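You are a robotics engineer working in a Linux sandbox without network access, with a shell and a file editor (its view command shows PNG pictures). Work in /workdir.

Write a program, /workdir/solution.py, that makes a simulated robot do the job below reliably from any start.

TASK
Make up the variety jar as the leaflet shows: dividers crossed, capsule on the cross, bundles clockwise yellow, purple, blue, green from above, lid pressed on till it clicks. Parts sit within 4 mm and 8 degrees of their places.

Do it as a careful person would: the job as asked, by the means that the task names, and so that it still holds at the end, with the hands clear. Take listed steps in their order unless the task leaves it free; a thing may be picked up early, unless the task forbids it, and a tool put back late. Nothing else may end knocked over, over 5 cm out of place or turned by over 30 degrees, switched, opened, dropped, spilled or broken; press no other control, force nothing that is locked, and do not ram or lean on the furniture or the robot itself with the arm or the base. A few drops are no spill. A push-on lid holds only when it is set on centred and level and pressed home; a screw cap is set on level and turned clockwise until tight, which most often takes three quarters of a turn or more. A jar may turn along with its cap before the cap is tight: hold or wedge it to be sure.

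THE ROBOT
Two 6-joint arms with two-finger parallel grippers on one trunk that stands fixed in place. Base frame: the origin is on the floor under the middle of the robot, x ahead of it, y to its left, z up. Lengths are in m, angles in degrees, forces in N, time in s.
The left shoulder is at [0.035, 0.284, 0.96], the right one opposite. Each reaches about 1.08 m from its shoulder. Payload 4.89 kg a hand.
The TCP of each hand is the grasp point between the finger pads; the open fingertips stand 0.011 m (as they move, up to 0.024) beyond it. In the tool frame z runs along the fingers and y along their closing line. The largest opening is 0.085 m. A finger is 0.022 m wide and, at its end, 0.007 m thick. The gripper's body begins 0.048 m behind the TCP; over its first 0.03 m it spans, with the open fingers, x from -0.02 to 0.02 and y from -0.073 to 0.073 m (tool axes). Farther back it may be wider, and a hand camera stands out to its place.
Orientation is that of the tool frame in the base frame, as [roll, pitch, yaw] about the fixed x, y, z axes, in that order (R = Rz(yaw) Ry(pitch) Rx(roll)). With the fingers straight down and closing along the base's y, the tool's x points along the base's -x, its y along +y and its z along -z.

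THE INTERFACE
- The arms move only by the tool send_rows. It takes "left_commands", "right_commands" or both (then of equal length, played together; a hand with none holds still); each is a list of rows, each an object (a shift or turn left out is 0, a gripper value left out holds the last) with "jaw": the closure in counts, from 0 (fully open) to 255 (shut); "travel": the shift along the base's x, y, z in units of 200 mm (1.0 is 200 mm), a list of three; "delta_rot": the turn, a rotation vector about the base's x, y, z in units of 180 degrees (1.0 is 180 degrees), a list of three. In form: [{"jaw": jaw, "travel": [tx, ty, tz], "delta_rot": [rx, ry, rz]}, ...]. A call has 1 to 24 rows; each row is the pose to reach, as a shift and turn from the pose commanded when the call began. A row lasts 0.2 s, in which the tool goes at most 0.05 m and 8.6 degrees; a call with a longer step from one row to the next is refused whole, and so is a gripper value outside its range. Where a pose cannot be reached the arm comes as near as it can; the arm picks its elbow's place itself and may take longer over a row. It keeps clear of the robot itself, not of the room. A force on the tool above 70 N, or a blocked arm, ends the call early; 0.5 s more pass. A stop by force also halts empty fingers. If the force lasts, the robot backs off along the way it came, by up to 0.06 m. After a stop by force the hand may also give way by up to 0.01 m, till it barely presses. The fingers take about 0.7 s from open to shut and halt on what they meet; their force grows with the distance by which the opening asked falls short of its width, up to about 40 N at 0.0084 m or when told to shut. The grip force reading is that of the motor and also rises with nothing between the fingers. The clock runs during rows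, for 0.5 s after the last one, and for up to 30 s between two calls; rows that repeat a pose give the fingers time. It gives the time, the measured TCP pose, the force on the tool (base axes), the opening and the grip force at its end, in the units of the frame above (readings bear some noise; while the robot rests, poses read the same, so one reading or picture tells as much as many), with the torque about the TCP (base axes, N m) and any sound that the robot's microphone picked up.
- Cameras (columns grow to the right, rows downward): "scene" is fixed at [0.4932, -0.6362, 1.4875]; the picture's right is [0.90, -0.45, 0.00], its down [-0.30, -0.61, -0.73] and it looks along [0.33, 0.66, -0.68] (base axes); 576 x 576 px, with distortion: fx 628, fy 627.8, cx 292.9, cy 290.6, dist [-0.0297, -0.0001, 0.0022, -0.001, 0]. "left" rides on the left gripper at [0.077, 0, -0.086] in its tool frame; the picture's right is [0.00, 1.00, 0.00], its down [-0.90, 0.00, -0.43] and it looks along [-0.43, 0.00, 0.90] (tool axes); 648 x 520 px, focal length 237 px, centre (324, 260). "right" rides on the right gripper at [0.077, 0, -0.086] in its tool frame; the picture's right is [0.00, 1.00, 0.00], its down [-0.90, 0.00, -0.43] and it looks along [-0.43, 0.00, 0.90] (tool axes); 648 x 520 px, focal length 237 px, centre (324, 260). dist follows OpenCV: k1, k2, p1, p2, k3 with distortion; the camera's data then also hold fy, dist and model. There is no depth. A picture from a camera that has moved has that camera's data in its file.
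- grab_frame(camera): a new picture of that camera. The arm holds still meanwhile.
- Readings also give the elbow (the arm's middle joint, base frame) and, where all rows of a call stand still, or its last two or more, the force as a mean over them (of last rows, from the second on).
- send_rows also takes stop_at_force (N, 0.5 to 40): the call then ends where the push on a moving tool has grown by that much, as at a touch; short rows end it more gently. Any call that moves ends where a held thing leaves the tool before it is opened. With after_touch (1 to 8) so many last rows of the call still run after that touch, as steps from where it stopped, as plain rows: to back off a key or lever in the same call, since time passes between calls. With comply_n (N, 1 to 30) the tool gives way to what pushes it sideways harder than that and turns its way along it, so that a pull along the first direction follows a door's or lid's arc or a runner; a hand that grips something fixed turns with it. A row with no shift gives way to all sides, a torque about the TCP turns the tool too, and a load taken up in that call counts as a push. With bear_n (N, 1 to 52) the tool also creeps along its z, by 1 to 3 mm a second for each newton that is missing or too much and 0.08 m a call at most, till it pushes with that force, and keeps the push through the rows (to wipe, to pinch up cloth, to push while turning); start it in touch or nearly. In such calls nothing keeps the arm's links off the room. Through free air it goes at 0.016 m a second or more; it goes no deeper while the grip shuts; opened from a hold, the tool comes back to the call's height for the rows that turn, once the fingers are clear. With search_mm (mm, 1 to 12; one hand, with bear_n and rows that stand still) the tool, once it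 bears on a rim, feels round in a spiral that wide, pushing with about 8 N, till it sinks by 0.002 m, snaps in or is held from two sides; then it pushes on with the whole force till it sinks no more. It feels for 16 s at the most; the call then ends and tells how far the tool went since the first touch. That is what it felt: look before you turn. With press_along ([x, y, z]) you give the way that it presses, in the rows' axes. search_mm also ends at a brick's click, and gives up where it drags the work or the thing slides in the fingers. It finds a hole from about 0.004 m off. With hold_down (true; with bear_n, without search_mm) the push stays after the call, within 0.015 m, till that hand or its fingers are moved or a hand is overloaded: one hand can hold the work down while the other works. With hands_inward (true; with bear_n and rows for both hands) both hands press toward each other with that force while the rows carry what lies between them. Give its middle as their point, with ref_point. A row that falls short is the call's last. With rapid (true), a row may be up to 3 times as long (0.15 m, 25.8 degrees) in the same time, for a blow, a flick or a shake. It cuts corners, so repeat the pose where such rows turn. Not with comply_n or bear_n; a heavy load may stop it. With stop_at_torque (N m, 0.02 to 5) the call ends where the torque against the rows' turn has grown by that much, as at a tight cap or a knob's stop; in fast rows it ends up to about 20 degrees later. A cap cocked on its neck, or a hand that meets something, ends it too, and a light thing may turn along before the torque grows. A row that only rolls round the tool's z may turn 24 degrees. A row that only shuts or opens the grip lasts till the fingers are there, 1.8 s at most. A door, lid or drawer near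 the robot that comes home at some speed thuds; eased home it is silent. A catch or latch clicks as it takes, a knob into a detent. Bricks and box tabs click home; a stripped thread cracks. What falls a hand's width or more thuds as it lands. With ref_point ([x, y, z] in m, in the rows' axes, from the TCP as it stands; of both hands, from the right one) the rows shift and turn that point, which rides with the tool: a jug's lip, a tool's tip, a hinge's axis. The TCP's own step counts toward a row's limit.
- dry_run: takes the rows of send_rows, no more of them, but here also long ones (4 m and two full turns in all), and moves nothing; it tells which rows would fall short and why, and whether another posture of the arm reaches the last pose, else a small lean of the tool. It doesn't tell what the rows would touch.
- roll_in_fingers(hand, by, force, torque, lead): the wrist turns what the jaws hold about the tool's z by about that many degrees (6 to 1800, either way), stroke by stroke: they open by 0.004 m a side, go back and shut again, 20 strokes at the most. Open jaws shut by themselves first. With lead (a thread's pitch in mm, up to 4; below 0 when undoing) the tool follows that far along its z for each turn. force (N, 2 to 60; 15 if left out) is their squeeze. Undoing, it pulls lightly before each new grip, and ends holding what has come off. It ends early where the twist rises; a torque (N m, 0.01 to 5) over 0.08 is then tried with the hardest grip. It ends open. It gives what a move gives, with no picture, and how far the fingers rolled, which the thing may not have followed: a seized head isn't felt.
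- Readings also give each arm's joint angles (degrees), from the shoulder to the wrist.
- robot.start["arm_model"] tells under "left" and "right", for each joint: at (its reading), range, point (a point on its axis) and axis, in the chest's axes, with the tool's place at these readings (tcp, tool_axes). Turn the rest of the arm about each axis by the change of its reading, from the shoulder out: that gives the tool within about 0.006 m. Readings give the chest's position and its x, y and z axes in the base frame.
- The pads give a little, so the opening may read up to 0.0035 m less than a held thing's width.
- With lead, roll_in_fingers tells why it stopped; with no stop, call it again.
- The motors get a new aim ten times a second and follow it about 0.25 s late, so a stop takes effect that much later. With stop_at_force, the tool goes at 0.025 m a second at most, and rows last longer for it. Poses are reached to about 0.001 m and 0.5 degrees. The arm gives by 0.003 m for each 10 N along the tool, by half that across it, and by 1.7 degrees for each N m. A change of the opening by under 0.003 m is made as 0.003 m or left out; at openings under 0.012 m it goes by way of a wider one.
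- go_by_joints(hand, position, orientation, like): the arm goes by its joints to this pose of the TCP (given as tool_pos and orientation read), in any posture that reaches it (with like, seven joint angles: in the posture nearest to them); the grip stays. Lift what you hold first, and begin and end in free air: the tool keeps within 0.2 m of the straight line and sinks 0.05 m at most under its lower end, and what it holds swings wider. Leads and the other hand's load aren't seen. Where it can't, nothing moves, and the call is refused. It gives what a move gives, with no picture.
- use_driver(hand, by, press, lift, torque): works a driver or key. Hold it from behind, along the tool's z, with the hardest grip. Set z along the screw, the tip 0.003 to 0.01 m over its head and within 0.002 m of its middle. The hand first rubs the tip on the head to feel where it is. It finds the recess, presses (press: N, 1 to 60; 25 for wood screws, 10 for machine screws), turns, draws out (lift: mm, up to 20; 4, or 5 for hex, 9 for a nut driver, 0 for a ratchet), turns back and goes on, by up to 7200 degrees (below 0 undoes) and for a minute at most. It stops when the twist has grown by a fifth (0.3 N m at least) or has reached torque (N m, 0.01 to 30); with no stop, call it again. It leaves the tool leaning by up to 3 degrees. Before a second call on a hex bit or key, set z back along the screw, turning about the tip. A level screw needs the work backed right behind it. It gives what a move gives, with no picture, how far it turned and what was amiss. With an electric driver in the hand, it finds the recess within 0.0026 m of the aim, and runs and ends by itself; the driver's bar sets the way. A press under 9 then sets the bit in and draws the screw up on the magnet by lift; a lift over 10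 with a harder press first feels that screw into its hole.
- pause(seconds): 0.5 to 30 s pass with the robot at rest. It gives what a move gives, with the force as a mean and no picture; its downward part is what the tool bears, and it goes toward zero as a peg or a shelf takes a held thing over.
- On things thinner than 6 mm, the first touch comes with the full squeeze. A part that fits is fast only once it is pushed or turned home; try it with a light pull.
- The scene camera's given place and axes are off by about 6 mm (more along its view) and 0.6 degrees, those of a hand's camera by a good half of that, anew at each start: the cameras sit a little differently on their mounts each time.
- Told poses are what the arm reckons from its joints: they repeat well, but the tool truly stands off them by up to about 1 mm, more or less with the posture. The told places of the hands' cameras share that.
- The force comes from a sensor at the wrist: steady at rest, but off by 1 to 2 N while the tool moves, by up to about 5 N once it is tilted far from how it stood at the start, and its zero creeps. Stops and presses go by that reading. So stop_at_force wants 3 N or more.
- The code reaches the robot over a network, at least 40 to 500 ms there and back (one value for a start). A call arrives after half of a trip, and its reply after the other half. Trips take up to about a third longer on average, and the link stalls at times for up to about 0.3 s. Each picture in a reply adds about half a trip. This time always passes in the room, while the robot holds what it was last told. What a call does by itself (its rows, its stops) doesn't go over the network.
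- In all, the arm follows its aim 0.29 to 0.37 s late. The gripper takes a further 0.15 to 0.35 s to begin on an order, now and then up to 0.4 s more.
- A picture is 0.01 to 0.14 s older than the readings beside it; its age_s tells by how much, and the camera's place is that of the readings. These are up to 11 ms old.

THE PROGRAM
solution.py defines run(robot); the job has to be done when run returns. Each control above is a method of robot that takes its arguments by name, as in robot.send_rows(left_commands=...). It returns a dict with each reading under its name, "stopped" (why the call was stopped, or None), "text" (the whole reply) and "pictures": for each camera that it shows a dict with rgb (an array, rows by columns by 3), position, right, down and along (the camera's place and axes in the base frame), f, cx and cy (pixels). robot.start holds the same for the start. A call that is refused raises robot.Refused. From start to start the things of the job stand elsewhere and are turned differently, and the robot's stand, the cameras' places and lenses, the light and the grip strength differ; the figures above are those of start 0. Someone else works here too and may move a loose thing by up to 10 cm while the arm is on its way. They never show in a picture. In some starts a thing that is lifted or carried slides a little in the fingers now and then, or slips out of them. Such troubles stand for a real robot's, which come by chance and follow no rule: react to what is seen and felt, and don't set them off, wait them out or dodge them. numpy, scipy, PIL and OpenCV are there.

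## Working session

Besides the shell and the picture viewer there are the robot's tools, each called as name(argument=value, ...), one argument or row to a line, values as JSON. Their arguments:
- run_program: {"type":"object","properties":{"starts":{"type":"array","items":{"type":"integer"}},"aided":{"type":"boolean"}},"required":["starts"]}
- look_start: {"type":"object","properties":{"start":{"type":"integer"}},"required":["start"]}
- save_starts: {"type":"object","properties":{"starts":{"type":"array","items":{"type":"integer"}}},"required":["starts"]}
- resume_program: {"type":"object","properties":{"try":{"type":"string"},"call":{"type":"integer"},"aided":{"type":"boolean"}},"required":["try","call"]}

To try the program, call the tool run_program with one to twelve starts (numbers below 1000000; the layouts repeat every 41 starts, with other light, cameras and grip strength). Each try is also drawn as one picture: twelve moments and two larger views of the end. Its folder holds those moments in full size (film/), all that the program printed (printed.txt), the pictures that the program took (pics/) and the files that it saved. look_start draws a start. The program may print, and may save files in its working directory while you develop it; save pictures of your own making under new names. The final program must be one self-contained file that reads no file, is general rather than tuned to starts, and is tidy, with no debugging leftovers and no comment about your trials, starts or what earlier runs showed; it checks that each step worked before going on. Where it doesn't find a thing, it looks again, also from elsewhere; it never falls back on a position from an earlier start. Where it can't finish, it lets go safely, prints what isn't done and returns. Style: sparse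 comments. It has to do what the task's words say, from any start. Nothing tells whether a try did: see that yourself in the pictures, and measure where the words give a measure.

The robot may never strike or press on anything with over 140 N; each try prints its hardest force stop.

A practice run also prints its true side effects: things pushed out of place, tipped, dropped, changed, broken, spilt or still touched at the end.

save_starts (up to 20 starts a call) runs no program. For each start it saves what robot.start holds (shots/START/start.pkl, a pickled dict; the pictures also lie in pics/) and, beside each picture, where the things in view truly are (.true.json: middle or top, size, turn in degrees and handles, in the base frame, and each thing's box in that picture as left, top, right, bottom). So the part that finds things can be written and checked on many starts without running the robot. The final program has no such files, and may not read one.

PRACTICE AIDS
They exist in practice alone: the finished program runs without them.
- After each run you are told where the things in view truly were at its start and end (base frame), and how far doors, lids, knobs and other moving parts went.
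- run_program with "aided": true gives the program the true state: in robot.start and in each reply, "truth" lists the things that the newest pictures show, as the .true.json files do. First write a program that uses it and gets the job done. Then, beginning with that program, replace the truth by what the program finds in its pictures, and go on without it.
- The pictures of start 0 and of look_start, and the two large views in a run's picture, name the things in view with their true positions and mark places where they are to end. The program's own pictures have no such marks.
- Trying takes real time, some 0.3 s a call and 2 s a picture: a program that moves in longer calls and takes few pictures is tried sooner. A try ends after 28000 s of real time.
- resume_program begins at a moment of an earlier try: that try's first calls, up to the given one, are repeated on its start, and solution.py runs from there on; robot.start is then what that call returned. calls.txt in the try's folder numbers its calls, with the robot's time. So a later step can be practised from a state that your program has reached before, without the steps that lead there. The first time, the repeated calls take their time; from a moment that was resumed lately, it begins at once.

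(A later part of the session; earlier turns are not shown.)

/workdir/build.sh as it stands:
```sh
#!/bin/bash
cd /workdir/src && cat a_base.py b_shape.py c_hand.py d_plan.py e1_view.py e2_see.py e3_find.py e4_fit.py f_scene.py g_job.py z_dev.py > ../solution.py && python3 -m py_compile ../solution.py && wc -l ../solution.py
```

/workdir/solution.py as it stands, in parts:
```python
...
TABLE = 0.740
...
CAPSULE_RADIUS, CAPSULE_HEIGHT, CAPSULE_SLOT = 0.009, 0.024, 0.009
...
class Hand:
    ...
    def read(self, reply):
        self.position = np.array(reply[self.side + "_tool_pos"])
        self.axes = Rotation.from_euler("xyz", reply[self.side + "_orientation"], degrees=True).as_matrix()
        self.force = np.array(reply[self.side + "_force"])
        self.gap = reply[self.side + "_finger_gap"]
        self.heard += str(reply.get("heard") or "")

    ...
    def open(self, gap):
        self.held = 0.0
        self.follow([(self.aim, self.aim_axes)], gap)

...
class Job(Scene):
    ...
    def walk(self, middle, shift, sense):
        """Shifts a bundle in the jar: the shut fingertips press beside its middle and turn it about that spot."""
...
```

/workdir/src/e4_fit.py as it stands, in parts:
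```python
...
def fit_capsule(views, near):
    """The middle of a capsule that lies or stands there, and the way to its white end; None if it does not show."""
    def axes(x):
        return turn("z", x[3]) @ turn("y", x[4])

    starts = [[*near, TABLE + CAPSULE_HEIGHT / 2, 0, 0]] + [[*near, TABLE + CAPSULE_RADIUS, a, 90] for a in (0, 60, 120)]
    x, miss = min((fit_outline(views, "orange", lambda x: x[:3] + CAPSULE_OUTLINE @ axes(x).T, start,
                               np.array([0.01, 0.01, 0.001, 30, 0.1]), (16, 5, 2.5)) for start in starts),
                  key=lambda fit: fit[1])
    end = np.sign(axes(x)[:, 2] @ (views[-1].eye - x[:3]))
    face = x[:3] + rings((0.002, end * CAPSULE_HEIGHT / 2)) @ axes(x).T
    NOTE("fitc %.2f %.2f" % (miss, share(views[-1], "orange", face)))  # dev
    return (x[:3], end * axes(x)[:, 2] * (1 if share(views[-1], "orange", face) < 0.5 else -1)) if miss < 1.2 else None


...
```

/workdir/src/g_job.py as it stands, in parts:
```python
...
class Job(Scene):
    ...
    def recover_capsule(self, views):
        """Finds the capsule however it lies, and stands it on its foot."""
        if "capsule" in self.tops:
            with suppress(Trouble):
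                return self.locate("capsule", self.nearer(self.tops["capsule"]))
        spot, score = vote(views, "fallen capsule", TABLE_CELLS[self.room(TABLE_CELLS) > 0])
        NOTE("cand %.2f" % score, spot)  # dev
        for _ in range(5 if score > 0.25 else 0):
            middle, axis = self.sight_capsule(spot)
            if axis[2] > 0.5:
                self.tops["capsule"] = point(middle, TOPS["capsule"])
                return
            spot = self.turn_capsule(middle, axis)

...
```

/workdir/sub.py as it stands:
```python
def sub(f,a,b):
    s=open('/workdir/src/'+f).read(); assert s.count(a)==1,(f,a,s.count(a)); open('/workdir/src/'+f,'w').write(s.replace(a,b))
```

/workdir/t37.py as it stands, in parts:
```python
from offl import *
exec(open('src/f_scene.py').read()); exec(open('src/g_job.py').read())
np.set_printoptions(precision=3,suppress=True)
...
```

```bash
cd /workdir && cat src/a_base.py src/b_shape.py src/c_hand.py src/d_plan.py
```

```text
"""Makes up the variety jar: crossed dividers, capsule, four bundles and the lid."""
import itertools
from contextlib import suppress
from dataclasses import dataclass, replace
from functools import cache, cached_property, partial

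import cv2
import numpy as np
from scipy.ndimage import distance_transform_edt, gaussian_filter, map_coordinates, maximum_filter1d
from scipy.optimize import least_squares
from scipy.spatial.transform import Rotation

UP = np.array([0.0, 0.0, 1.0])

# Heights above the floor and sizes of the parts, in m.
TABLE = 0.740
JAR_FLOOR, JAR_RIM, JAR_INNER, JAR_OUTER = 0.750, 0.888, 0.0525, 0.0545
HOLDER_TOP, HOLDER_RADIUS, JAR_SETBACK = 0.770, 0.0745, 0.2
CARD, CARD_TOP, STAND_TOP = 0.101, 0.849, 0.770
CROSS_TOP = JAR_FLOOR + CARD
CAPSULE_RADIUS, CAPSULE_HEIGHT, CAPSULE_SLOT = 0.009, 0.024, 0.009
BUNDLE_RADIUS, BUNDLE_HEIGHT, BUNDLE_TOP = 0.019, 0.110, 0.854
LID_RADIUS, LID_HEIGHT = 0.0555, 0.034
CAPSULE_SEAT, BUNDLE_SEAT, LID_SEAT = CROSS_TOP + CAPSULE_HEIGHT - CAPSULE_SLOT, JAR_FLOOR + BUNDLE_HEIGHT, 0.877
STRAY = 0.0022  # A bundle farther than this from its place is shifted.
CARDS = FIRST, SECOND = "slot-up divider", "slot-down divider"
QUARTERS = {"purple": (1, 1), "blue": (1, -1), "green": (-1, -1), "yellow": (-1, 1)}

# The robot: the widest opening, the height for crossing the table, the arm's links and the camera on the tool.
FULL_GAP = 0.0852
CRUISE = 0.96
UPPER_ARM, FOREARM = 0.425, 0.392
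CAMERA = np.array([0.077, 0.0, -0.086])


class Trouble(Exception):
    """A step could not be done."""


class OutOfReach(Trouble):
    """No grasp will do."""


def unit(degrees):
    return np.array([np.cos(np.radians(degrees)), np.sin(np.radians(degrees))])


def bearing(vector):
    return np.degrees(np.arctan2(vector[1], vector[0]))


def wrap(degrees, period=360.0):
    return (degrees + period / 2) % period - period / 2


def point(xy, z):
    return np.array([xy[0], xy[1], z], float)


def turn(axis, degrees):
    (cos, sin), matrix = unit(degrees), np.eye(3)
    i, j = {"x": (1, 2), "y": (2, 0), "z": (0, 1)}[axis]
    matrix[[i, i, j, j], [i, j, i, j]] = cos, -sin, sin, cos
    return matrix


def angle_between(axes, others):
    return np.degrees(Rotation.from_matrix(axes @ others.T).magnitude())


def attitude(heading, lean=0.0):
    """Fingers down, tipped by `lean` toward `heading` and closing across it."""
    return turn("z", heading) @ turn("y", 180 - lean)


def heading_of(axes):
    _, _, z, w = Rotation.from_matrix(axes @ turn("y", 180)).as_quat()
    return wrap(2 * bearing([w, z]))


def tip_length(gap):
    """How far the fingertips stand beyond the TCP."""
    return np.sqrt(0.0575 ** 2 - (gap / 2 - 0.0057) ** 2) - 0.033


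def box_points(xs, ys, zs, spacing=0.007):
    ticks = [np.linspace(a, b, 2 + int(abs(b - a) / spacing)) for a, b in (xs, ys, zs)]
    points = np.stack(np.meshgrid(*ticks, indexing="ij"), -1)
    skin = np.ones(points.shape[:3], bool)
    skin[1:-1, 1:-1, 1:-1] = False
    return points[skin]


@cache
def gripper_points(gap):
    """Points on the outside of the gripper and its camera, in the tool frame."""
    tip, face = tip_length(gap), gap / 2
    knuckle = 0.062 + 0.011 * gap / FULL_GAP
    depths = [tip, tip - 0.007, tip - 0.008, tip - 0.047, tip - 0.056, -0.060, -0.078]
    across = [face + 0.007, face + 0.007, face + 0.013, face + 0.031, face + 0.036, knuckle, knuckle]
    along = [0.011, 0.011, 0.0135, 0.0135, 0.0135, 0.018, 0.020]
    parts = []
    for z in np.arange(tip, -0.079, -0.004):
        x, y = (np.interp(-z, np.negative(depths), v) for v in (along, across))
        parts.append(box_points((-x, x), (-y, y), (z, z), 0.012))
    ring = np.array([unit(a) for a in range(0, 360, 15)])
    parts += [np.c_[0.043 * ring, np.full(len(ring), z)] for z in np.arange(-0.074, -0.2, -0.012)]
    parts.append(box_points((0.060, 0.098), (-0.017, 0.017), (-0.115, -0.078), 0.012))
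    parts.append(box_points((-0.062, -0.04), (-0.018, 0.018), (-0.125, -0.084), 0.012))
    return np.unique(np.vstack(parts), axis=0)


def finger_corners(gap):
    """The corners of each fingertip and of the links behind it, in the tool frame."""
    tip, face = tip_length(gap), gap / 2
    for side in (-1, 1):
        pad = [(x, side * (face + y), tip + z) for x in (-0.011, 0.011) for y, z in
               ((0, 0), (0.007, 0), (0.014, -0.008), (0, -0.038), (0.026, -0.038))]
        link = [(x, side * (face + y), tip + z) for x in (-0.016, 0.016) for y, z in
                ((0, -0.036), (0.03, -0.036), (0.04, -0.06), (-0.012, -0.07))]
        yield from (np.array(pad), np.array(link))


# An obstacle is a function that gives the distance of points from it.
def cylinder(centre, radius, top):
    return lambda p: np.maximum(np.hypot(*(p[:, :2] - centre).T) - radius, p[:, 2] - top)


def block(centre, yaw, half, top):
    axes = np.array([unit(yaw), unit(yaw + 90)]).T
    return lambda p: np.maximum((abs((p[:, :2] - centre) @ axes) - half).max(1), p[:, 2] - top)


def jar_wall(centre):
    return lambda p: np.maximum(JAR_INNER - np.hypot(*(p[:, :2] - centre).T), p[:, 2] - JAR_RIM)


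def board(start, end, slope=29.0, top=1.01):
    """The leaflet, leaning away from the robot behind its lower edge."""
    length = np.linalg.norm(end - start)
    along = (end - start) / length
    front = np.array([-along[1], along[0]]) * np.sign(along[1])
    normal = point(front * np.cos(np.radians(slope)), np.sin(np.radians(slope)))
    return lambda p: np.max([(p - point(start, TABLE)) @ normal, p[:, 2] - top,
                             abs((p[:, :2] - start) @ along - length / 2) - length / 2], 0)


class Hand:
    """One arm, with its last readings and the pose that it was last sent to."""

    def __init__(self, robot, side):
        self.robot, self.side = robot, side
        self.inward = -1 if side == "left" else 1
        self.base = np.add(robot.start["chest position"], robot.start["arm_model"][side]["point"][0])
        self.mount, self.table_colour = np.zeros(6), None
        self.held = self.reserve = 0.0
        self.heard = ""
        self.read(robot.start)
        self.aim, self.aim_axes = self.position, self.axes

    def read(self, reply):
        self.position = np.array(reply[self.side + "_tool_pos"])
        self.axes = Rotation.from_euler("xyz", reply[self.side + "_orientation"], degrees=True).as_matrix()
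        self.force = np.array(reply[self.side + "_force"])
        self.gap = reply[self.side + "_finger_gap"]
        self.heard += str(reply.get("heard") or "")

    def wrist(self, position, axes):
        """The reach to spare at a pose (below 0 if out of range) and the middles of the wrist's joints."""
        last = position - 0.242 * axes[:, 2]
        offset = (last - self.base)[:2]
        swing = bearing(offset) - self.inward * np.degrees(np.arcsin(min(1, 0.134 / np.hypot(*offset))))
        normal = point(unit(swing + 90), 0)
        link = np.cross(axes[:, 2], normal)
        link /= np.linalg.norm(link)
        middle = last - 0.1 * link
        first = middle - self.inward * 0.134 * normal
        arm = first - self.base
        length = np.linalg.norm(arm)
        bend = np.arccos(min(1, (FOREARM ** 2 + length ** 2 - UPPER_ARM ** 2) / (2 * FOREARM * length)))
        pitch = np.degrees(np.arccos(arm[2] / length) + bend) + bearing([link[:2] @ unit(swing), link[2]])
        twist = bearing([-link @ axes[:, 0], link @ axes[:, 1]])
        free = pitch < 266 and abs(twist) < 160 and abs(heading_of(axes) - swing) < 170
        return (UPPER_ARM + FOREARM - self.reserve - length if free else -1), np.array([last, middle, first])

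    def spare(self, position, axes):
        return self.wrist(position, axes)[0]

    def clearance(self, position, axes, shape, obstacles):
        points, joints = position + shape @ axes.T, self.wrist(position, axes)[1]
        return min(min(solid(points).min(), solid(joints).min() - 0.06) for solid in obstacles)

    def send(self, poses, gap=None, **options):
        """Sends one call's rows; gives why it was stopped, if it was."""
        jaw = {} if gap is None else {"jaw": int(round(np.clip(255 * (1 - gap / FULL_GAP), 0, 255)))}
        rows = [{"travel": ((p - self.aim) / 0.2).tolist(),
                 "delta_rot": (Rotation.from_matrix(r @ self.aim_axes.T).as_rotvec() / np.pi).tolist(), **jaw}
                for p, r in poses]
        try:
            reply = self.robot.send_rows(**{self.side + "_commands": rows}, **options)
        except self.robot.Refused as refusal:
            raise Trouble(f"a move was refused: {refusal}") from refusal
        self.read(reply)
        LOG(self, reply, poses[-1], options)  # dev
        (aim, axes), stopped = poses[-1], reply["stopped"]
        if stopped or np.linalg.norm(self.position - aim) > (0.008 if options else 0.003):
            self.aim = self.position
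        else:
            self.aim = aim if options else aim + (self.position - aim) / 4
        self.aim_axes = self.axes if angle_between(self.axes, axes) > (0.8 if stopped else 1.5) else axes
        if self.held and (self.gap < self.held / 2 or "left the tool" in str(stopped)):
            self.held = 0.0
            raise Trouble("it slipped out of the fingers")
        return stopped

    def follow(self, poses, gap=None, **options):
        """Runs through the poses; False if a touch ended the move."""
        for first in range(0, len(poses), 20):
            chunk = poses[first:first + 20]
            if stopped := self.send(chunk, gap, **options):
                if options:
                    return False
                raise Trouble("the arm was stopped: " + stopped)
            if np.linalg.norm(self.position - chunk[-1][0]) > 0.008 or angle_between(self.axes, chunk[-1][1]) > 4:
                self.reserve += 0.004
                raise Trouble("the arm fell short")
        return True

    def path(self, *goals, step=0.04):
        """Poses along straight legs; the heading turns without passing the wrist's stop."""
        poses, (p0, r0) = [], (self.aim, self.aim_axes)
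        for p1, r1 in goals:
            swing = heading_of(r1) - heading_of(r0)
            rest = Rotation.from_matrix(turn("z", -swing) @ r1 @ r0.T).as_rotvec()
            angle = np.hypot(swing, np.degrees(np.linalg.norm(rest)))
            count = max(1, int(np.ceil(max(np.linalg.norm(p1 - p0) / step, angle / 7.5) - 0.02)))
            poses += [(p0 + (p1 - p0) * t, turn("z", swing * t) @ Rotation.from_rotvec(rest * t).as_matrix() @ r0)
                      for t in np.arange(1, count + 1) / count]
            p0, r0 = p1, r1
        return poses

    def move(self, position, axes=None, step=0.04, gap=None, **options):
        axes = self.aim_axes if axes is None else axes
        return self.follow(self.path((np.asarray(position, float), axes), step=step), gap, **options)

    def shift(self, vector, **options):
        return self.move(self.aim + vector, **options)

    def open(self, gap):
        self.held = 0.0
        self.follow([(self.aim, self.aim_axes)], gap)

    def grip(self, width):
        """Shuts the fingers; True if they hold something of about that width."""
        self.follow([(self.aim, self.aim_axes)], 0.0)
        if 0.94 * width - 0.0009 < self.gap < 1.4 * width + 0.0005:
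            self.held = width
        return self.held > 0

    def within_reach(self, position, axes, spare=0.012):
        """The position, drawn toward the arm's base as far as need be."""
        inward = point(unit(bearing(self.base - position)), 0)
        options = (position + drawn * inward for drawn in np.arange(0, 0.2, 0.003))
        return next((option for option in options if self.spare(option, axes) > spare), position)

    def travel(self, position, axes, level=CRUISE, gap=None):
        """Rises to `level`, crosses over and comes gently down to the pose."""
        descends = position[2] < level - 0.002
        above = self.within_reach(point(position, level), axes) if descends else position
        rise = [(self.within_reach(point(self.aim, level), self.aim_axes), self.aim_axes)]
        poses = self.path(*(rise if self.aim[2] < level - 0.002 else ()), (above, axes), step=0.035)
        poses = [(self.within_reach(p, r, 0.004), r) for p, r in poses[:-1]] + poses[-1:]
        self.follow(self.path(*poses, step=0.045), gap)
        if descends:
            self.approach(position, axes, 8)

    def approach(self, position, axes, force):
        if not self.move(position, axes, step=0.02, stop_at_force=force):
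            raise Trouble("something is in the way")

    def lower(self, z, force=4.0):
        """Goes down to the height, or till it touches; True if it got there freely."""
        rest = self.force[2]
        arrived = self.move(point(self.aim, z), step=0.02, stop_at_force=force)
        return arrived and self.force[2] - rest < 0.75 * force

    def sink(self, z, force):
        """Lowers again after each touch, as long as that gains depth."""
        before = np.inf
        while self.position[2] < before - 0.0005:
            before = self.position[2]
            if self.lower(z, force):
                return

    def bear(self, poses, force):
        """Runs through the poses while pressing down."""
        self.send(poses, bear_n=force, press_along=[0, 0, -1])
        self.aim = self.position

    def lift_off(self, height):
        """Rises after bearing down; part of the way goes into the arm's give."""
        self.send([(self.aim + part * height * UP, self.aim_axes) for part in (0.5, 1)])
        self.aim = self.position

    def park(self):
        self.travel(np.array([0.45, -0.48 * self.inward, 1.1]), attitude(0), level=1.02, gap=FULL_GAP)


@dataclass
class Grasp:
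    """A way to take a part by its top and to set it into the jar."""
    hand: Hand
    heading: float
    lean: float
    offset: float
    depth: float
    width: float
    roll: float = 0.0
    goal_heading: float = 0.0

    @property
    def soundness(self):
        return self.depth / 0.012 - abs(self.lean) / 30 - abs(self.roll) / 8 - abs(self.offset) / 0.03

    def pose(self, top, heading, tilt=np.eye(3)):
        """The tool's pose when the middle of the held part's top is at `top`."""
        axes = tilt @ attitude(heading, self.lean) @ turn("x", self.roll)
        inside = tilt @ point(self.offset * unit(heading), -self.depth)
        reach = tip_length(self.width) - self.depth * abs(np.sin(np.radians(self.roll)))
        return top + inside - reach * axes[:, 2], axes


def merit(hand, poses, shape, obstacles):
    """Rates poses, the first of them the lowest, by reach and clearance: 4 at best, -inf if they will not do."""
    spare = min(hand.spare(*pose) for pose in poses)
    clear = hand.clearance(*poses[0], shape, obstacles) if spare > 0.006 else 0
    return min(spare, 0.025) / 0.025 + 3 * min(clear, 0.014) / 0.014 if clear > 0.003 else -np.inf


def best_grasp(grasps, opening, takings, settings):
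    """Picks the grasp that suits both the taking and the setting down.

    `takings(grasp)` and `settings(grasp)` yield headings, each with the poses needed and the obstacles about.
    """
    def rate(grasp, options, shape):
        return max((merit(grasp.hand, poses, shape, solids) - abs(h) / 400, h) for h, poses, solids in options(grasp))

    wide, narrow = (gripper_points(gap) for gap in (opening, grasps[0].width + 0.012))
    best, best_score = None, -np.inf
    for grasp in sorted(grasps, key=lambda grasp: -grasp.soundness):
        if grasp.soundness + 8 < best_score:
            break
        taking, heading = rate(grasp, takings, wide)
        if grasp.soundness + taking + 4 > best_score:
            setting, goal = rate(grasp, settings, narrow)
            score = grasp.soundness + taking + setting
            if score > best_score:
                best, best_score = replace(grasp, heading=heading, goal_heading=goal), score
    if best is None:
        raise OutOfReach("no grasp reaches it")
    return best
```

```bash
cd /workdir && python3 - <<'E'
from sub import sub
sub('e4_fit.py','''    starts = [[*near, TABLE + CAPSULE_HEIGHT / 2, 0, 0]] + [[*near, TABLE + CAPSULE_RADIUS, a, 90] for a in (0, 60, 120)]
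''','''    starts = [[*near, TABLE + CAPSULE_RADIUS, yaw, 90] for yaw in (0, 60, 120)]
    starts.append([*near, TABLE + CAPSULE_HEIGHT / 2, 0, 0])
''')
sub('g_job.py','score > 0.25 else 0','score > 0.45 else 0')
E
python3 final.py; python3 -m pyflakes solution.py 2>&1 | head; cat src/e1_view.py src/e2_see.py src/e3_find.py
```

```text
1557 lines
python3.13: No module named pyflakes
# Hue, its tolerance and the range of saturation, in log colour ratios about the paper's white.
TINTS = {"yellow": (-80, 13, 0.5, 9), "green": (-135, 30, 0.28, 9), "blue": (149, 30, 0.3, 9),
         "purple": (58, 28, 0.25, 9), "orange": (-47, 12, 0.65, 9), "pink": (-2, 22, 0.15, 0.6),
         "lid": (-22, 14, 0.42, 9), "wood": (-58, 12, 0.27, 0.7),
         "warm": (-42, 22, 0.3, 9), "white": (0, 360, -1, 0.085)}
WHITE_FROM_TABLE = np.array([-0.08, 0.13])


def ramp(value, width):
    return np.clip(0.5 + value / width, 0, 1)


def lift(xy, z):
    return np.concatenate([xy, np.broadcast_to(z, xy.shape[:-1])[..., None]], -1)


def grid(xs, ys, step):
    return np.stack(np.meshgrid(np.arange(*xs, step), np.arange(*ys, step), indexing="ij"), -1)


def around(middle, reach, step):
    return middle + grid((-reach, reach), (-reach, reach), step).reshape(-1, 2)


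def circle(count):
    return unit(np.arange(count) * 360 / count).T


def rings(*profile, count=8):
    return np.vstack([lift(radius * circle(count if radius else 1), z) for radius, z in profile])


class View:
    """A picture from a hand's camera, with that hand's corrections applied."""

    def __init__(self, picture, hand):
        self.hand, self.gap = hand, hand.gap
        self.tool, self.tool_axes = hand.position, hand.axes
        self.rgb = picture["rgb"].astype(np.float32)
        self.told_eye = np.array(picture["position"], float)
        self.told_axes = np.array([picture["right"], picture["down"], picture["along"]], float).T
        self.matrix = np.array([[picture["f"], 0, picture["cx"] - 0.5],
                                [0, picture.get("fy", picture["f"]), picture["cy"] - 0.5], [0, 0, 1]])
        if picture.get("dist") is not None:
            self.rgb = cv2.undistort(self.rgb, self.matrix, np.array(picture["dist"], float))
        self.masks = {}
        self.set_mount(hand.mount)

    def set_mount(self, mount):
        self.eye = self.told_eye + self.told_axes @ mount[:3]
        self.axes = self.told_axes @ Rotation.from_rotvec(mount[3:]).as_matrix()

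    def pixels(self, points):
        local = (np.asarray(points) - self.eye) @ self.axes
        return (local @ self.matrix.T)[..., :2] / np.maximum(local[..., 2:], 1e-3)

    def ground(self, pixels, z):
        flat = (pixels - self.matrix[:2, 2]) / self.matrix.diagonal()[:2]
        rays = lift(flat, 1.0) @ self.axes.T
        return (self.eye + rays * (z - self.eye[2]) / np.minimum(rays[..., 2:], -1e-3))[..., :2]

    def sample(self, image, points):
        pixels = self.pixels(points)
        return map_coordinates(image, [pixels[..., 1], pixels[..., 0]], order=1, cval=np.nan)

    def table_colour(self):
        cells = lift(grid((0.64, 0.95), (-0.5, 0.5), 0.01), TABLE)
        return np.array([np.nanmedian(self.sample(self.rgb[..., k] + self.blind, cells)) for k in range(3)])

    @cached_property
    def blind(self):
        """NaN where the hand's own fingers hide the scene, 0 elsewhere."""
        hidden = np.zeros(self.rgb.shape[:2], np.uint8)
        for part in finger_corners(self.gap):
            hull = cv2.convexHull(self.pixels(self.tool + part @ self.tool_axes.T).round().astype(np.int32))
            cv2.fillConvexPoly(hidden, hull, 1)
        hidden[410:] = 1
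        return np.where(cv2.dilate(hidden, np.ones((9, 9))), np.nan, 0).astype(np.float32)

    @cached_property
    def tone(self):
        """Hue, saturation and brightness against the table's."""
        rgb = (cv2.GaussianBlur(self.rgb, (0, 0), 0.7) + 2) / (self.hand.table_colour + 2)
        a, b = (np.log(rgb[..., k] / rgb[..., 1]) - w for k, w in zip((0, 2), WHITE_FROM_TABLE))
        return bearing([a, b]), np.hypot(a, b), rgb.max(2)

    def mask(self, tint):
        if tint not in self.masks:
            (hue, saturation, light), (middle, spread, low, high) = self.tone, TINTS[tint]
            self.masks[tint] = (ramp(spread - abs(wrap(hue - middle)), 8) * ramp(saturation - low, 0.3 * abs(low))
                                * ramp(high - saturation, 0.4 * high)
                                * ramp(light - (0.75 if tint == "white" else 0.2), 0.1) + self.blind)
        return self.masks[tint]


RIM_RADIUS = (JAR_INNER + JAR_OUTER) / 2


def rim_ridge(view, centres, rays, radii):
    """How much brighter it is than beside them at these radii round these centres, at the rim's height."""
    width = 0.0013 + 1.3 * (view.eye[2] - JAR_RIM) / view.matrix[0, 0]
    blue = np.log(view.rgb[..., 2] + 8) + view.blind
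    inner, middle, outer = (view.sample(blue, lift(centres + rays * (radii + d), JAR_RIM)) for d in (-width, 0, width))
    return np.nan_to_num(middle - (inner + outer) / 2 - abs(inner - outer) / 4)


def trace_rim(view, guess, reach=0.014):
    """The pixels along the jar's rim; None if it does not show."""
    rays, centres = circle(72), around(guess, reach, reach / 20)[:, None]
    centre = centres[rim_ridge(view, centres, rays, RIM_RADIUS).clip(0, 0.15).sum(1).argmax()]
    radii = RIM_RADIUS + np.linspace(-0.003, 0.003, 61)[:, None, None]
    gleam = rim_ridge(view, centre, rays, radii)
    best = gleam.argmax(0)
    clear = (gleam.max(0) > 0.08) & (best > 0) & (best < 60)
    if clear.sum() < 30:
        return None
    return view.pixels(lift(centre + rays * radii[best, 0], JAR_RIM))[clear]


def rim_misses(view, pixels, centre):
    return np.hypot(*(view.ground(pixels, JAR_RIM) - centre).T) - RIM_RADIUS


def fit_rim(view, guess):
    pixels = trace_rim(view, guess)
    if pixels is None:
        return None
    start = np.median(view.ground(pixels, JAR_RIM), 0)
    fit = least_squares(lambda c: rim_misses(view, pixels, c) / 0.0003, start, loss="soft_l1", x_scale=0.001)
    return fit.x if (abs(fit.fun) < 2.5).sum() > 30 else None


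def calibrate(views, guess):
    """How the camera truly sits on its mount, and the jar's middle, from views of the rim."""
    state, spread = np.r_[np.zeros(6), guess], np.array([0.003] * 3 + [0.006] * 3)

    def misses(x):
        for view in views:
            view.set_mount(x[:6])
        return np.concatenate([rim_misses(view, pixels, x[6:]) / 0.0003 for view, pixels in traces]
                              + [3 * x[:6] / spread])

    for reach in (0.03, 0.014, 0.014, 0.007):
        traces = [(view, pixels) for view in views if (pixels := trace_rim(view, state[6:], reach)) is not None]
        if len(traces) < 3:
            return None
        fit = least_squares(misses, state, loss="soft_l1", x_scale=0.001)
        state = fit.x
    return (state[:6], state[6:]) if (abs(fit.fun) < 2).sum() > 200 else None


# What each thing looks like standing at the origin: a tint, whether it shows, and the points where.
LOOKS = {
    "jar": [("warm", True, rings((0, JAR_FLOOR), (0.03, JAR_FLOOR))),
            ("white", True, rings((0.066, HOLDER_TOP), count=12)),
            ("white", False, rings((0.09, TABLE)))],
    "lid": [("lid", True, rings((0.028, 0.746), (0.044, 0.746))),
            ("wood", True, rings((0.006, TABLE + LID_HEIGHT), count=4)),
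            ("white", False, rings((0.066, TABLE)))],
    "capsule": [("white", True, rings((0.002, TABLE + CAPSULE_HEIGHT), count=3)),
                ("warm", True, rings((0.0085, TABLE + CAPSULE_HEIGHT - 0.002))),
                ("orange", True, rings((0.008, 0.758), (0.005, 0.752), count=4)),
                ("warm", False, rings((0.022, 0.75)))],
    "fallen capsule": [("orange", True, rings((0.004, TABLE + CAPSULE_RADIUS), count=4)),
                       ("warm", False, rings((0.028, TABLE + CAPSULE_RADIUS)))],
    "stand": [("warm", True, rings((0.012, STAND_TOP), (0.045, STAND_TOP))),
              ("pink", True, rings((0.03, 0.79), (0.04, 0.81), (0.035, 0.83), count=12))],
    **{colour: [(colour, True, rings((0.007, 0.755), (0.007, 0.775), (0.007, 0.795), count=3)),
                (colour, True, rings((0.008, 0.825), (0.008, 0.84), count=4)),
                (colour, False, rings((0.032, 0.84)))] for colour in QUARTERS}}


def likeness(view, name, cells):
    """How much the picture looks as if the thing stood on each cell; NaN where it cannot tell."""
    score = 1.0
    for tint, shows, points in LOOKS[name]:
        values = view.sample(view.mask(tint), lift(cells, 0.0)[:, None] + points)
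        known = np.isfinite(values).mean(1)
        tinted = np.nan_to_num(values).mean(1) / np.where(known > (0.5 if shows else 0), known, np.nan)
        score = score * (tinted if shows else 1 - tinted)
    return score


def vote(views, name, cells):
    """The cell that suits the two best views best, and its score."""
    scores = np.sort([np.nan_to_num(likeness(view, name, cells)) for view in views], 0)[-2:].mean(0)
    return cells[scores.argmax()], scores.max()


def find_leaflet(views):
    """The ends of the leaflet's lower edge; None if it does not show."""
    step, half = 0.004, 0.145
    cells = grid((0.8, 1.25), (-0.55, 0.55), step)
    samples = np.array([view.sample(view.mask("white"), lift(cells, TABLE)) for view in views])
    white = np.nan_to_num(samples).sum(0) / np.isfinite(samples).sum(0).clip(1)
    offsets, best = grid((-40, 41), (-40, 41), 1) * step, (0.4, None)
    for yaw in range(-45, 46, 2):
        behind, along = offsets @ unit(yaw), abs(offsets @ unit(yaw + 90))
        kernel = np.sign(behind) * (abs(behind) < 0.016) * (along < half)
        score = cv2.filter2D(white, -1, kernel / (kernel > 0).sum(), borderType=cv2.BORDER_REPLICATE)
        if score.max() > best[0]:
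            middle = cells.reshape(-1, 2)[score.argmax()]
            best = score.max(), (middle - half * unit(yaw + 90), middle + half * unit(yaw + 90))
    return best[1]
```

```bash
cd /workdir && python3 - <<'E'
import ast,re,collections
s=open('solution.py').read()
t=ast.parse(s)
names=set()
for n in ast.walk(t):
    if isinstance(n,(ast.FunctionDef,ast.ClassDef)): names.add(n.name)
    if isinstance(n,ast.Name) and isinstance(n.ctx,ast.Store): names.add(n.id)
    if isinstance(n,ast.alias): names.add(n.asname or n.name)
    if isinstance(n,ast.Attribute) and isinstance(n.ctx,ast.Store): names.add(n.attr)
    if isinstance(n,ast.arg): names.add(n.arg)
for n in sorted(names):
    if len(re.findall(r'\b'+n+r'\b',s))<2: print(n)
E
grep -n "#" solution.py; cp solution.py solution_v089.py
```

```text
15:# Heights above the floor and sizes of the parts, in m.
25:STRAY = 0.0022  # A bundle farther than this from its place is shifted.
29:# The robot: the widest opening, the height for crossing the table, the arm's links and the camera on the tool.
124:# An obstacle is a function that gives the distance of points from it.
363:# Hue, its tolerance and the range of saturation, in log colour ratios about the paper's white.
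514:# What each thing looks like standing at the origin: a tint, whether it shows, and the points where.
```

run_program(
  starts=[205,206,207,208,209,210,211,212,213,214,215,216],
)

```text
start 205: the program ran to its end; ended at 668 s after 259 calls; force stops 0; side effects: none; picture: runs/089_start205/film.png
truly, at the start (base frame, m): slotted divider middle [0.807, 0.26, 0.798], turned -68.0 degrees; slotted divider middle [0.862, 0.282, 0.798], turned -68.0 degrees; drying capsule middle [0.799, -0.052, 0.752], turned 126.0 degrees; small bundle middle [0.85, -0.297, 0.799], turned -73.0 degrees; small bundle middle [0.726, -0.267, 0.799], turned -61.0 degrees; small bundle middle [0.773, -0.344, 0.799], turned -49.0 degrees; small bundle middle [0.803, -0.22, 0.799], turned -37.0 degrees; knobbed copper lid middle [0.754, 0.448, 0.757], turned 8.0 degrees; bundle tray middle [0.788, -0.282, 0.748], turned -58.0 degrees
truly, at the end (base frame, m): slotted divider middle [0.776, 0.029, 0.8], turned 90.0 degrees; slotted divider middle [0.776, 0.029, 0.8], turned 0.0 degrees; small bundle middle [0.754, 0.052, 0.805], turned -82.0 degrees; small bundle middle [0.754, 0.008, 0.805], turned -53.0 degrees; small bundle middle [0.797, 0.007, 0.805], turned -53.0 degrees; knobbed copper lid middle [0.776, 0.029, 0.894], turned 8.0 degrees

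start 206: the program ran to its end; ended at 468 s after 237 calls; force stops 0; side effects: none; picture: runs/089_start206/film.png
truly, at the start (base frame, m): slotted divider middle [0.718, 0.231, 0.798], turned -83.0 degrees; slotted divider middle [0.777, 0.238, 0.798], turned -83.0 degrees; drying capsule middle [0.903, 0.146, 0.752], turned 129.0 degrees; small bundle middle [0.906, -0.332, 0.799], turned -100.0 degrees; small bundle middle [0.808, -0.25, 0.799], turned -88.0 degrees; small bundle middle [0.816, -0.34, 0.799], turned -76.0 degrees; small bundle middle [0.898, -0.243, 0.799], turned -64.0 degrees; knobbed copper lid middle [0.766, 0.54, 0.757], turned -173.0 degrees; bundle tray middle [0.857, -0.291, 0.748], turned -85.0 degrees; divider stand middle [0.747, 0.234, 0.755], turned -83.0 degrees; variety jar middle [0.775, 0.08, 0.817], turned -90.0 degrees
truly, at the end (base frame, m): slotted divider middle [0.776, 0.08, 0.8], turned 90.0 degrees; slotted divider middle [0.776, 0.08, 0.8], turned -1.0 degrees; small bundle middle [0.754, 0.102, 0.805], turned -88.0 degrees; small bundle middle [0.753, 0.058, 0.805], turned -86.0 degrees; small bundle middle [0.797, 0.058, 0.805], turned -83.0 degrees; knobbed copper lid middle [0.775, 0.079, 0.894], turned -173.0 degrees

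start 207: the program ran to its end; ended at 556 s after 260 calls; force stops 0; side effects: none; picture: runs/089_start207/film.png
truly, at the start (base frame, m): slotted divider middle [0.825, 0.289, 0.798], turned -114.0 degrees; slotted divider middle [0.88, 0.265, 0.798], turned -114.0 degrees; drying capsule middle [0.907, 0.021, 0.752], turned 67.0 degrees; small bundle middle [0.838, -0.222, 0.799], turned -79.0 degrees; small bundle middle [0.718, -0.181, 0.799], turned -67.0 degrees; small bundle middle [0.758, -0.262, 0.799], turned -55.0 degrees; small bundle middle [0.798, -0.141, 0.799], turned -43.0 degrees; knobbed copper lid middle [0.686, 0.18, 0.757], turned 73.0 degrees; bundle tray middle [0.778, -0.201, 0.748], turned -64.0 degrees; variety jar middle [0.775, 0.03, 0.817], turned -90.0 degrees
truly, at the end (base frame, m): slotted divider middle [0.776, 0.029, 0.8], turned -91.0 degrees; slotted divider middle [0.776, 0.029, 0.8], turned 179.0 degrees; small bundle middle [0.754, 0.051, 0.805], turned -79.0 degrees; small bundle middle [0.753, 0.006, 0.805], turned -66.0 degrees; small bundle middle [0.797, 0.007, 0.805], turned -60.0 degrees; knobbed copper lid middle [0.775, 0.029, 0.894], turned 73.0 degrees
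capsule: it has moved
capsule: it is not where it was

start 208: the program ran to its end; ended at 516 s after 243 calls; force stops 0; side effects: none; picture: runs/089_start208/film.png
truly, at the start (base frame, m): slotted divider middle [0.69, 0.347, 0.798], turned -120.0 degrees; slotted divider middle [0.742, 0.317, 0.798], turned -120.0 degrees; drying capsule middle [0.922, -0.037, 0.752], turned -6.0 degrees; small bundle middle [0.932, -0.347, 0.799], turned -95.0 degrees; small bundle middle [0.828, -0.273, 0.799], turned -83.0 degrees; small bundle middle [0.843, -0.362, 0.799], turned -71.0 degrees; small bundle middle [0.917, -0.258, 0.799], turned -59.0 degrees; knobbed copper lid middle [0.914, 0.413, 0.757], turned 89.0 degrees; divider stand middle [0.716, 0.332, 0.755], turned -120.0 degrees; variety jar middle [0.775, 0.03, 0.817], turned -90.0 degrees
truly, at the end (base frame, m): slotted divider middle [0.777, 0.029, 0.8], turned -90.0 degrees; slotted divider middle [0.777, 0.03, 0.8], turned 180.0 degrees; small bundle middle [0.755, 0.052, 0.805], turned -105.0 degrees; small bundle middle [0.755, 0.008, 0.805], turned -74.0 degrees; small bundle middle [0.8, 0.008, 0.805], turned -74.0 degrees; knobbed copper lid middle [0.777, 0.029, 0.894], turned 89.0 degrees
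lid: it has moved

start 209: the program ran to its end; ended at 604 s after 251 calls; force stops 0; side effects: none; picture: runs/089_start209/film.png
truly, at the start (base frame, m): slotted divider middle [0.794, 0.17, 0.798], turned -72.0 degrees; slotted divider middle [0.851, 0.189, 0.798], turned -72.0 degrees; drying capsule middle [0.676, -0.069, 0.752], turned 3.0 degrees; small bundle middle [0.949, -0.352, 0.799], turned -112.0 degrees; small bundle middle [0.871, -0.252, 0.799], turned -100.0 degrees; small bundle middle [0.859, -0.341, 0.799], turned -88.0 degrees; small bundle middle [0.96, -0.263, 0.799], turned -76.0 degrees; knobbed copper lid middle [0.864, 0.528, 0.757], turned 128.0 degrees; variety jar middle [0.775, 0.03, 0.817], turned -90.0 degrees; divider stand middle [0.822, 0.18, 0.755], turned -72.0 degrees; bundle tray middle [0.91, -0.302, 0.748], turned -97.0 degrees
truly, at the end (base frame, m): slotted divider middle [0.776, 0.031, 0.8], turned 90.0 degrees; slotted divider middle [0.776, 0.031, 0.8], turned 0.0 degrees; small bundle middle [0.754, 0.054, 0.805], turned -112.0 degrees; small bundle middle [0.754, 0.009, 0.805], turned -103.0 degrees; small bundle middle [0.798, 0.01, 0.805], turned -87.0 degrees; small bundle middle [0.798, 0.054, 0.805], turned -127.0 degrees; knobbed copper lid middle [0.776, 0.031, 0.894], turned 134.0 degrees
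lid: it has moved

start 210: the program ran to its end; ended at 824 s after 503 calls; force stops 0; side effects: none; picture: runs/089_start210/film.png
truly, at the start (base frame, m): slotted divider middle [0.696, 0.285, 0.798], turned -86.0 degrees; slotted divider middle [0.756, 0.289, 0.798], turned -86.0 degrees; drying capsule middle [0.724, 0.158, 0.752], turned 40.0 degrees; small bundle middle [0.808, -0.409, 0.799], turned -104.0 degrees; small bundle middle [0.716, -0.321, 0.799], turned -92.0 degrees; small bundle middle [0.718, -0.411, 0.799], turned -80.0 degrees; small bundle middle [0.806, -0.319, 0.799], turned -68.0 degrees; knobbed copper lid middle [0.705, 0.542, 0.757], turned 148.0 degrees; bundle tray middle [0.762, -0.365, 0.748], turned -89.0 degrees; divider stand middle [0.726, 0.287, 0.755], turned -86.0 degrees; variety jar middle [0.775, 0.03, 0.817], turned -90.0 degrees
truly, at the end (base frame, m): slotted divider middle [0.777, 0.028, 0.8], turned 88.0 degrees; slotted divider middle [0.778, 0.028, 0.8], turned -3.0 degrees; small bundle middle [0.756, 0.051, 0.805], turned -99.0 degrees; small bundle middle [0.754, 0.007, 0.805], turned -93.0 degrees; small bundle middle [0.798, 0.004, 0.805], turned -78.0 degrees; knobbed copper lid middle [0.777, 0.029, 0.894], turned 148.0 degrees
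slot-up divider: it slipped out of the fingers

start 211: the program ran to its end; ended at 594 s after 249 calls; force stops 0; side effects: none; picture: runs/089_start211/film.png
truly, at the start (base frame, m): slotted divider middle [0.68, 0.395, 0.798], turned -77.0 degrees; slotted divider middle [0.738, 0.409, 0.798], turned -77.0 degrees; drying capsule middle [0.856, 0.176, 0.752], turned -79.0 degrees; small bundle middle [0.8, -0.221, 0.799], turned -140.0 degrees; small bundle middle [0.778, -0.096, 0.799], turned -128.0 degrees; small bundle middle [0.726, -0.17, 0.799], turned -116.0 degrees; small bundle middle [0.851, -0.147, 0.799], turned -104.0 degrees; knobbed copper lid middle [0.707, 0.574, 0.757], turned 168.0 degrees; divider stand middle [0.709, 0.402, 0.755], turned -77.0 degrees; variety jar middle [0.775, 0.13, 0.817], turned -90.0 degrees; bundle tray middle [0.789, -0.159, 0.748], turned -125.0 degrees
truly, at the end (base frame, m): slotted divider middle [0.777, 0.13, 0.8], turned 90.0 degrees; slotted divider middle [0.777, 0.13, 0.8], turned 0.0 degrees; small bundle middle [0.754, 0.151, 0.805], turned -113.0 degrees; small bundle middle [0.755, 0.107, 0.805], turned -120.0 degrees; small bundle middle [0.8, 0.107, 0.805], turned -118.0 degrees; knobbed copper lid middle [0.777, 0.129, 0.894], turned 170.0 degrees; divider stand middle [0.702, 0.401, 0.755], turned -76.0 degrees

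start 212: the program ran to its end; ended at 515 s after 242 calls; force stops 0; side effects: none; picture: runs/089_start212/film.png
truly, at the start (base frame, m): slotted divider middle [0.644, 0.191, 0.798], turned -81.0 degrees; slotted divider middle [0.703, 0.201, 0.798], turned -81.0 degrees; drying capsule middle [0.822, 0.018, 0.752], turned 58.0 degrees; small bundle middle [0.758, -0.349, 0.799], turned -137.0 degrees; small bundle middle [0.73, -0.225, 0.799], turned -125.0 degrees; small bundle middle [0.682, -0.301, 0.799], turned -113.0 degrees; small bundle middle [0.806, -0.273, 0.799], turned -101.0 degrees; knobbed copper lid middle [0.936, 0.346, 0.757], turned 93.0 degrees; divider stand middle [0.674, 0.196, 0.755], turned -81.0 degrees; bundle tray middle [0.744, -0.287, 0.748], turned -122.0 degrees
truly, at the end (base frame, m): slotted divider middle [0.777, -0.07, 0.8], turned 90.0 degrees; slotted divider middle [0.777, -0.069, 0.8], turned 0.0 degrees; small bundle middle [0.755, -0.047, 0.805], turned -138.0 degrees; small bundle middle [0.755, -0.091, 0.805], turned -121.0 degrees; small bundle middle [0.8, -0.091, 0.805], turned -114.0 degrees; knobbed copper lid middle [0.777, -0.07, 0.894], turned 97.0 degrees

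start 213: the program ran to its end; ended at 519 s after 242 calls; force stops 0; side effects: none; picture: runs/089_start213/film.png
truly, at the start (base frame, m): slotted divider middle [0.774, 0.302, 0.798], turned -88.0 degrees; slotted divider middle [0.834, 0.305, 0.798], turned -88.0 degrees; drying capsule middle [0.702, -0.038, 0.752], turned -155.0 degrees; small bundle middle [0.75, -0.27, 0.799], turned -98.0 degrees; small bundle middle [0.651, -0.191, 0.799], turned -86.0 degrees; small bundle middle [0.661, -0.28, 0.799], turned -74.0 degrees; small bundle middle [0.74, -0.18, 0.799], turned -62.0 degrees; knobbed copper lid middle [0.668, 0.331, 0.757], turned 90.0 degrees; divider stand middle [0.804, 0.304, 0.755], turned -88.0 degrees; variety jar middle [0.775, 0.08, 0.817], turned -90.0 degrees; bundle tray middle [0.701, -0.23, 0.748], turned -83.0 degrees
truly, at the end (base frame, m): slotted divider middle [0.775, 0.08, 0.8], turned 90.0 degrees; slotted divider middle [0.775, 0.079, 0.8], turned 1.0 degrees; small bundle middle [0.752, 0.102, 0.805], turned -88.0 degrees; small bundle middle [0.753, 0.057, 0.805], turned -84.0 degrees; small bundle middle [0.798, 0.059, 0.805], turned -80.0 degrees; knobbed copper lid middle [0.775, 0.079, 0.894], turned 90.0 degrees

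start 214: the program ran to its end; ended at 537 s after 266 calls; force stops 0; side effects: none; picture: runs/089_start214/film.png
truly, at the start (base frame, m): slotted divider middle [0.905, 0.154, 0.798], turned -79.0 degrees; slotted divider middle [0.964, 0.165, 0.798], turned -79.0 degrees; drying capsule middle [0.819, 0.252, 0.752], turned 138.0 degrees; small bundle middle [0.95, -0.41, 0.799], turned -97.0 degrees; small bundle middle [0.849, -0.334, 0.799], turned -85.0 degrees; small bundle middle [0.861, -0.423, 0.799], turned -73.0 degrees; small bundle middle [0.938, -0.321, 0.799], turned -61.0 degrees; knobbed copper lid middle [0.967, 0.442, 0.757], turned -169.0 degrees
truly, at the end (base frame, m): slotted divider middle [0.875, -0.021, 0.8], turned -90.0 degrees; slotted divider middle [0.875, -0.021, 0.8], turned 0.0 degrees; small bundle middle [0.853, 0.002, 0.805], turned -76.0 degrees; small bundle middle [0.854, -0.043, 0.805], turned -81.0 degrees; small bundle middle [0.898, -0.042, 0.805], turned -63.0 degrees; knobbed copper lid middle [0.875, -0.021, 0.894], turned -169.0 degrees

start 215: the program ran to its end; ended at 542 s after 245 calls; force stops 0; side effects: none; picture: runs/089_start215/film.png
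truly, at the start (base frame, m): slotted divider middle [0.839, 0.229, 0.798], turned -88.0 degrees; slotted divider middle [0.899, 0.231, 0.798], turned -88.0 degrees; drying capsule middle [0.669, 0.161, 0.752], turned -50.0 degrees; small bundle middle [0.804, -0.206, 0.799], turned -84.0 degrees; small bundle middle [0.687, -0.155, 0.799], turned -72.0 degrees; small bundle middle [0.72, -0.239, 0.799], turned -60.0 degrees; small bundle middle [0.771, -0.123, 0.799], turned -48.0 degrees; knobbed copper lid middle [0.695, 0.426, 0.757], turned -132.0 degrees; variety jar middle [0.775, 0.08, 0.817], turned -90.0 degrees
truly, at the end (base frame, m): slotted divider middle [0.777, 0.08, 0.8], turned 90.0 degrees; slotted divider middle [0.777, 0.08, 0.8], turned 0.0 degrees; small bundle middle [0.755, 0.101, 0.805], turned -44.0 degrees; small bundle middle [0.754, 0.057, 0.805], turned -75.0 degrees; small bundle middle [0.798, 0.057, 0.805], turned -44.0 degrees; small bundle middle [0.799, 0.102, 0.805], turned -61.0 degrees; knobbed copper lid middle [0.775, 0.08, 0.894], turned -132.0 degrees

start 216: the program ran to its end; ended at 558 s after 259 calls; force stops 0; side effects: none; picture: runs/089_start216/film.png
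truly, at the start (base frame, m): slotted divider middle [0.812, 0.202, 0.798], turned -78.0 degrees; slotted divider middle [0.87, 0.214, 0.798], turned -78.0 degrees; drying capsule middle [0.88, -0.022, 0.752], turned 135.0 degrees; small bundle middle [0.773, -0.306, 0.799], turned -101.0 degrees; small bundle middle [0.677, -0.222, 0.799], turned -89.0 degrees; small bundle middle [0.683, -0.312, 0.799], turned -77.0 degrees; small bundle middle [0.767, -0.216, 0.799], turned -65.0 degrees; knobbed copper lid middle [0.761, 0.369, 0.757], turned 121.0 degrees; bundle tray middle [0.725, -0.264, 0.748], turned -86.0 degrees; variety jar middle [0.775, -0.02, 0.817], turned -90.0 degrees; divider stand middle [0.841, 0.208, 0.755], turned -78.0 degrees
truly, at the end (base frame, m): slotted divider middle [0.774, -0.019, 0.8], turned 90.0 degrees; slotted divider middle [0.774, -0.019, 0.8], turned 1.0 degrees; small bundle middle [0.752, 0.002, 0.805], turned -101.0 degrees; small bundle middle [0.752, -0.043, 0.805], turned -82.0 degrees; small bundle middle [0.797, -0.041, 0.805], turned -81.0 degrees; knobbed copper lid middle [0.775, -0.019, 0.894], turned 121.0 degrees
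```

```bash
cd /workdir && cat mont.py; ls runs/089_start205 runs/089_start205/film; ls runs/089_start205/pics | tail -12; cat runs/089_start205/printed.txt; tail -30 runs/089_start205/calls.txt | cut -c1-160
```

```text
import cv2,pickle,numpy as np,sys,glob
def rec(f):
    d=pickle.load(open(f,'rb'))
    if 'png' in d['pic']: d['pic']['rgb']=cv2.imdecode(d['pic']['png'],1)
    return d
def load(f):
    if f.endswith('.pkl'): return cv2.cvtColor(rec(f)['pic']['rgb'],cv2.COLOR_RGB2BGR)
    return cv2.imread(f)
def G(p): return sorted(glob.glob('runs/'+p))
def mont(files,out='v/a.png',crop=None,z=1.,cols=2,gain=1.):
    ims=[load(f) if isinstance(f,str) else f for f in files]
    if crop: ims=[i[crop[1]:crop[3],crop[0]:crop[2]] for i in ims]
    ims=[cv2.convertScaleAbs(cv2.resize(i,None,fx=z,fy=z,interpolation=cv2.INTER_CUBIC),alpha=gain) for i in ims]
    while len(ims)%cols: ims.append(ims[0]*0)
    cv2.imwrite(out,np.vstack([np.hstack(ims[i:i+cols]) for i in range(0,len(ims),cols)]))
runs/089_start205:
calls.txt
film
film.png
pics
printed.txt
solution.py

runs/089_start205/film:
00_0s.png
01_38s.png
02_66s.png
03_95s.png
04_126s.png
05_164s.png
06_209s.png
07_269s.png
08_337s.png
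09_432s.png
10_542s.png
11_668s.png
279_left.json
279_left.png
281_left.json
281_left.png
284_left.json
284_left.png
287_left.json
287_left.png
290_left.json
290_left.png
301_left.json
301_left.png
230 593.2 s send_rows
231 593.7 s grab_frame
232 601.3 s send_rows
233 602.7 s send_rows
234 603.2 s grab_frame
235 612.2 s send_rows
236 617.0 s send_rows
237 617.5 s grab_frame
238 622.3 s send_rows
239 622.8 s grab_frame
240 625.3 s send_rows
241 632.1 s send_rows
242 632.6 s grab_frame
243 635.3 s send_rows
244 635.8 s grab_frame
245 638.5 s send_rows
246 640.5 s send_rows
247 641.0 s grab_frame
248 643.0 s send_rows
249 647.3 s send_rows
250 648.6 s send_rows
251 649.9 s send_rows
252 652.9 s send_rows
253 655.0 s send_rows
254 657.4 s send_rows
255 658.9 s send_rows
256 660.4 s send_rows
257 662.1 s send_rows
258 662.6 s grab_frame
259 668.1 s send_rows
```

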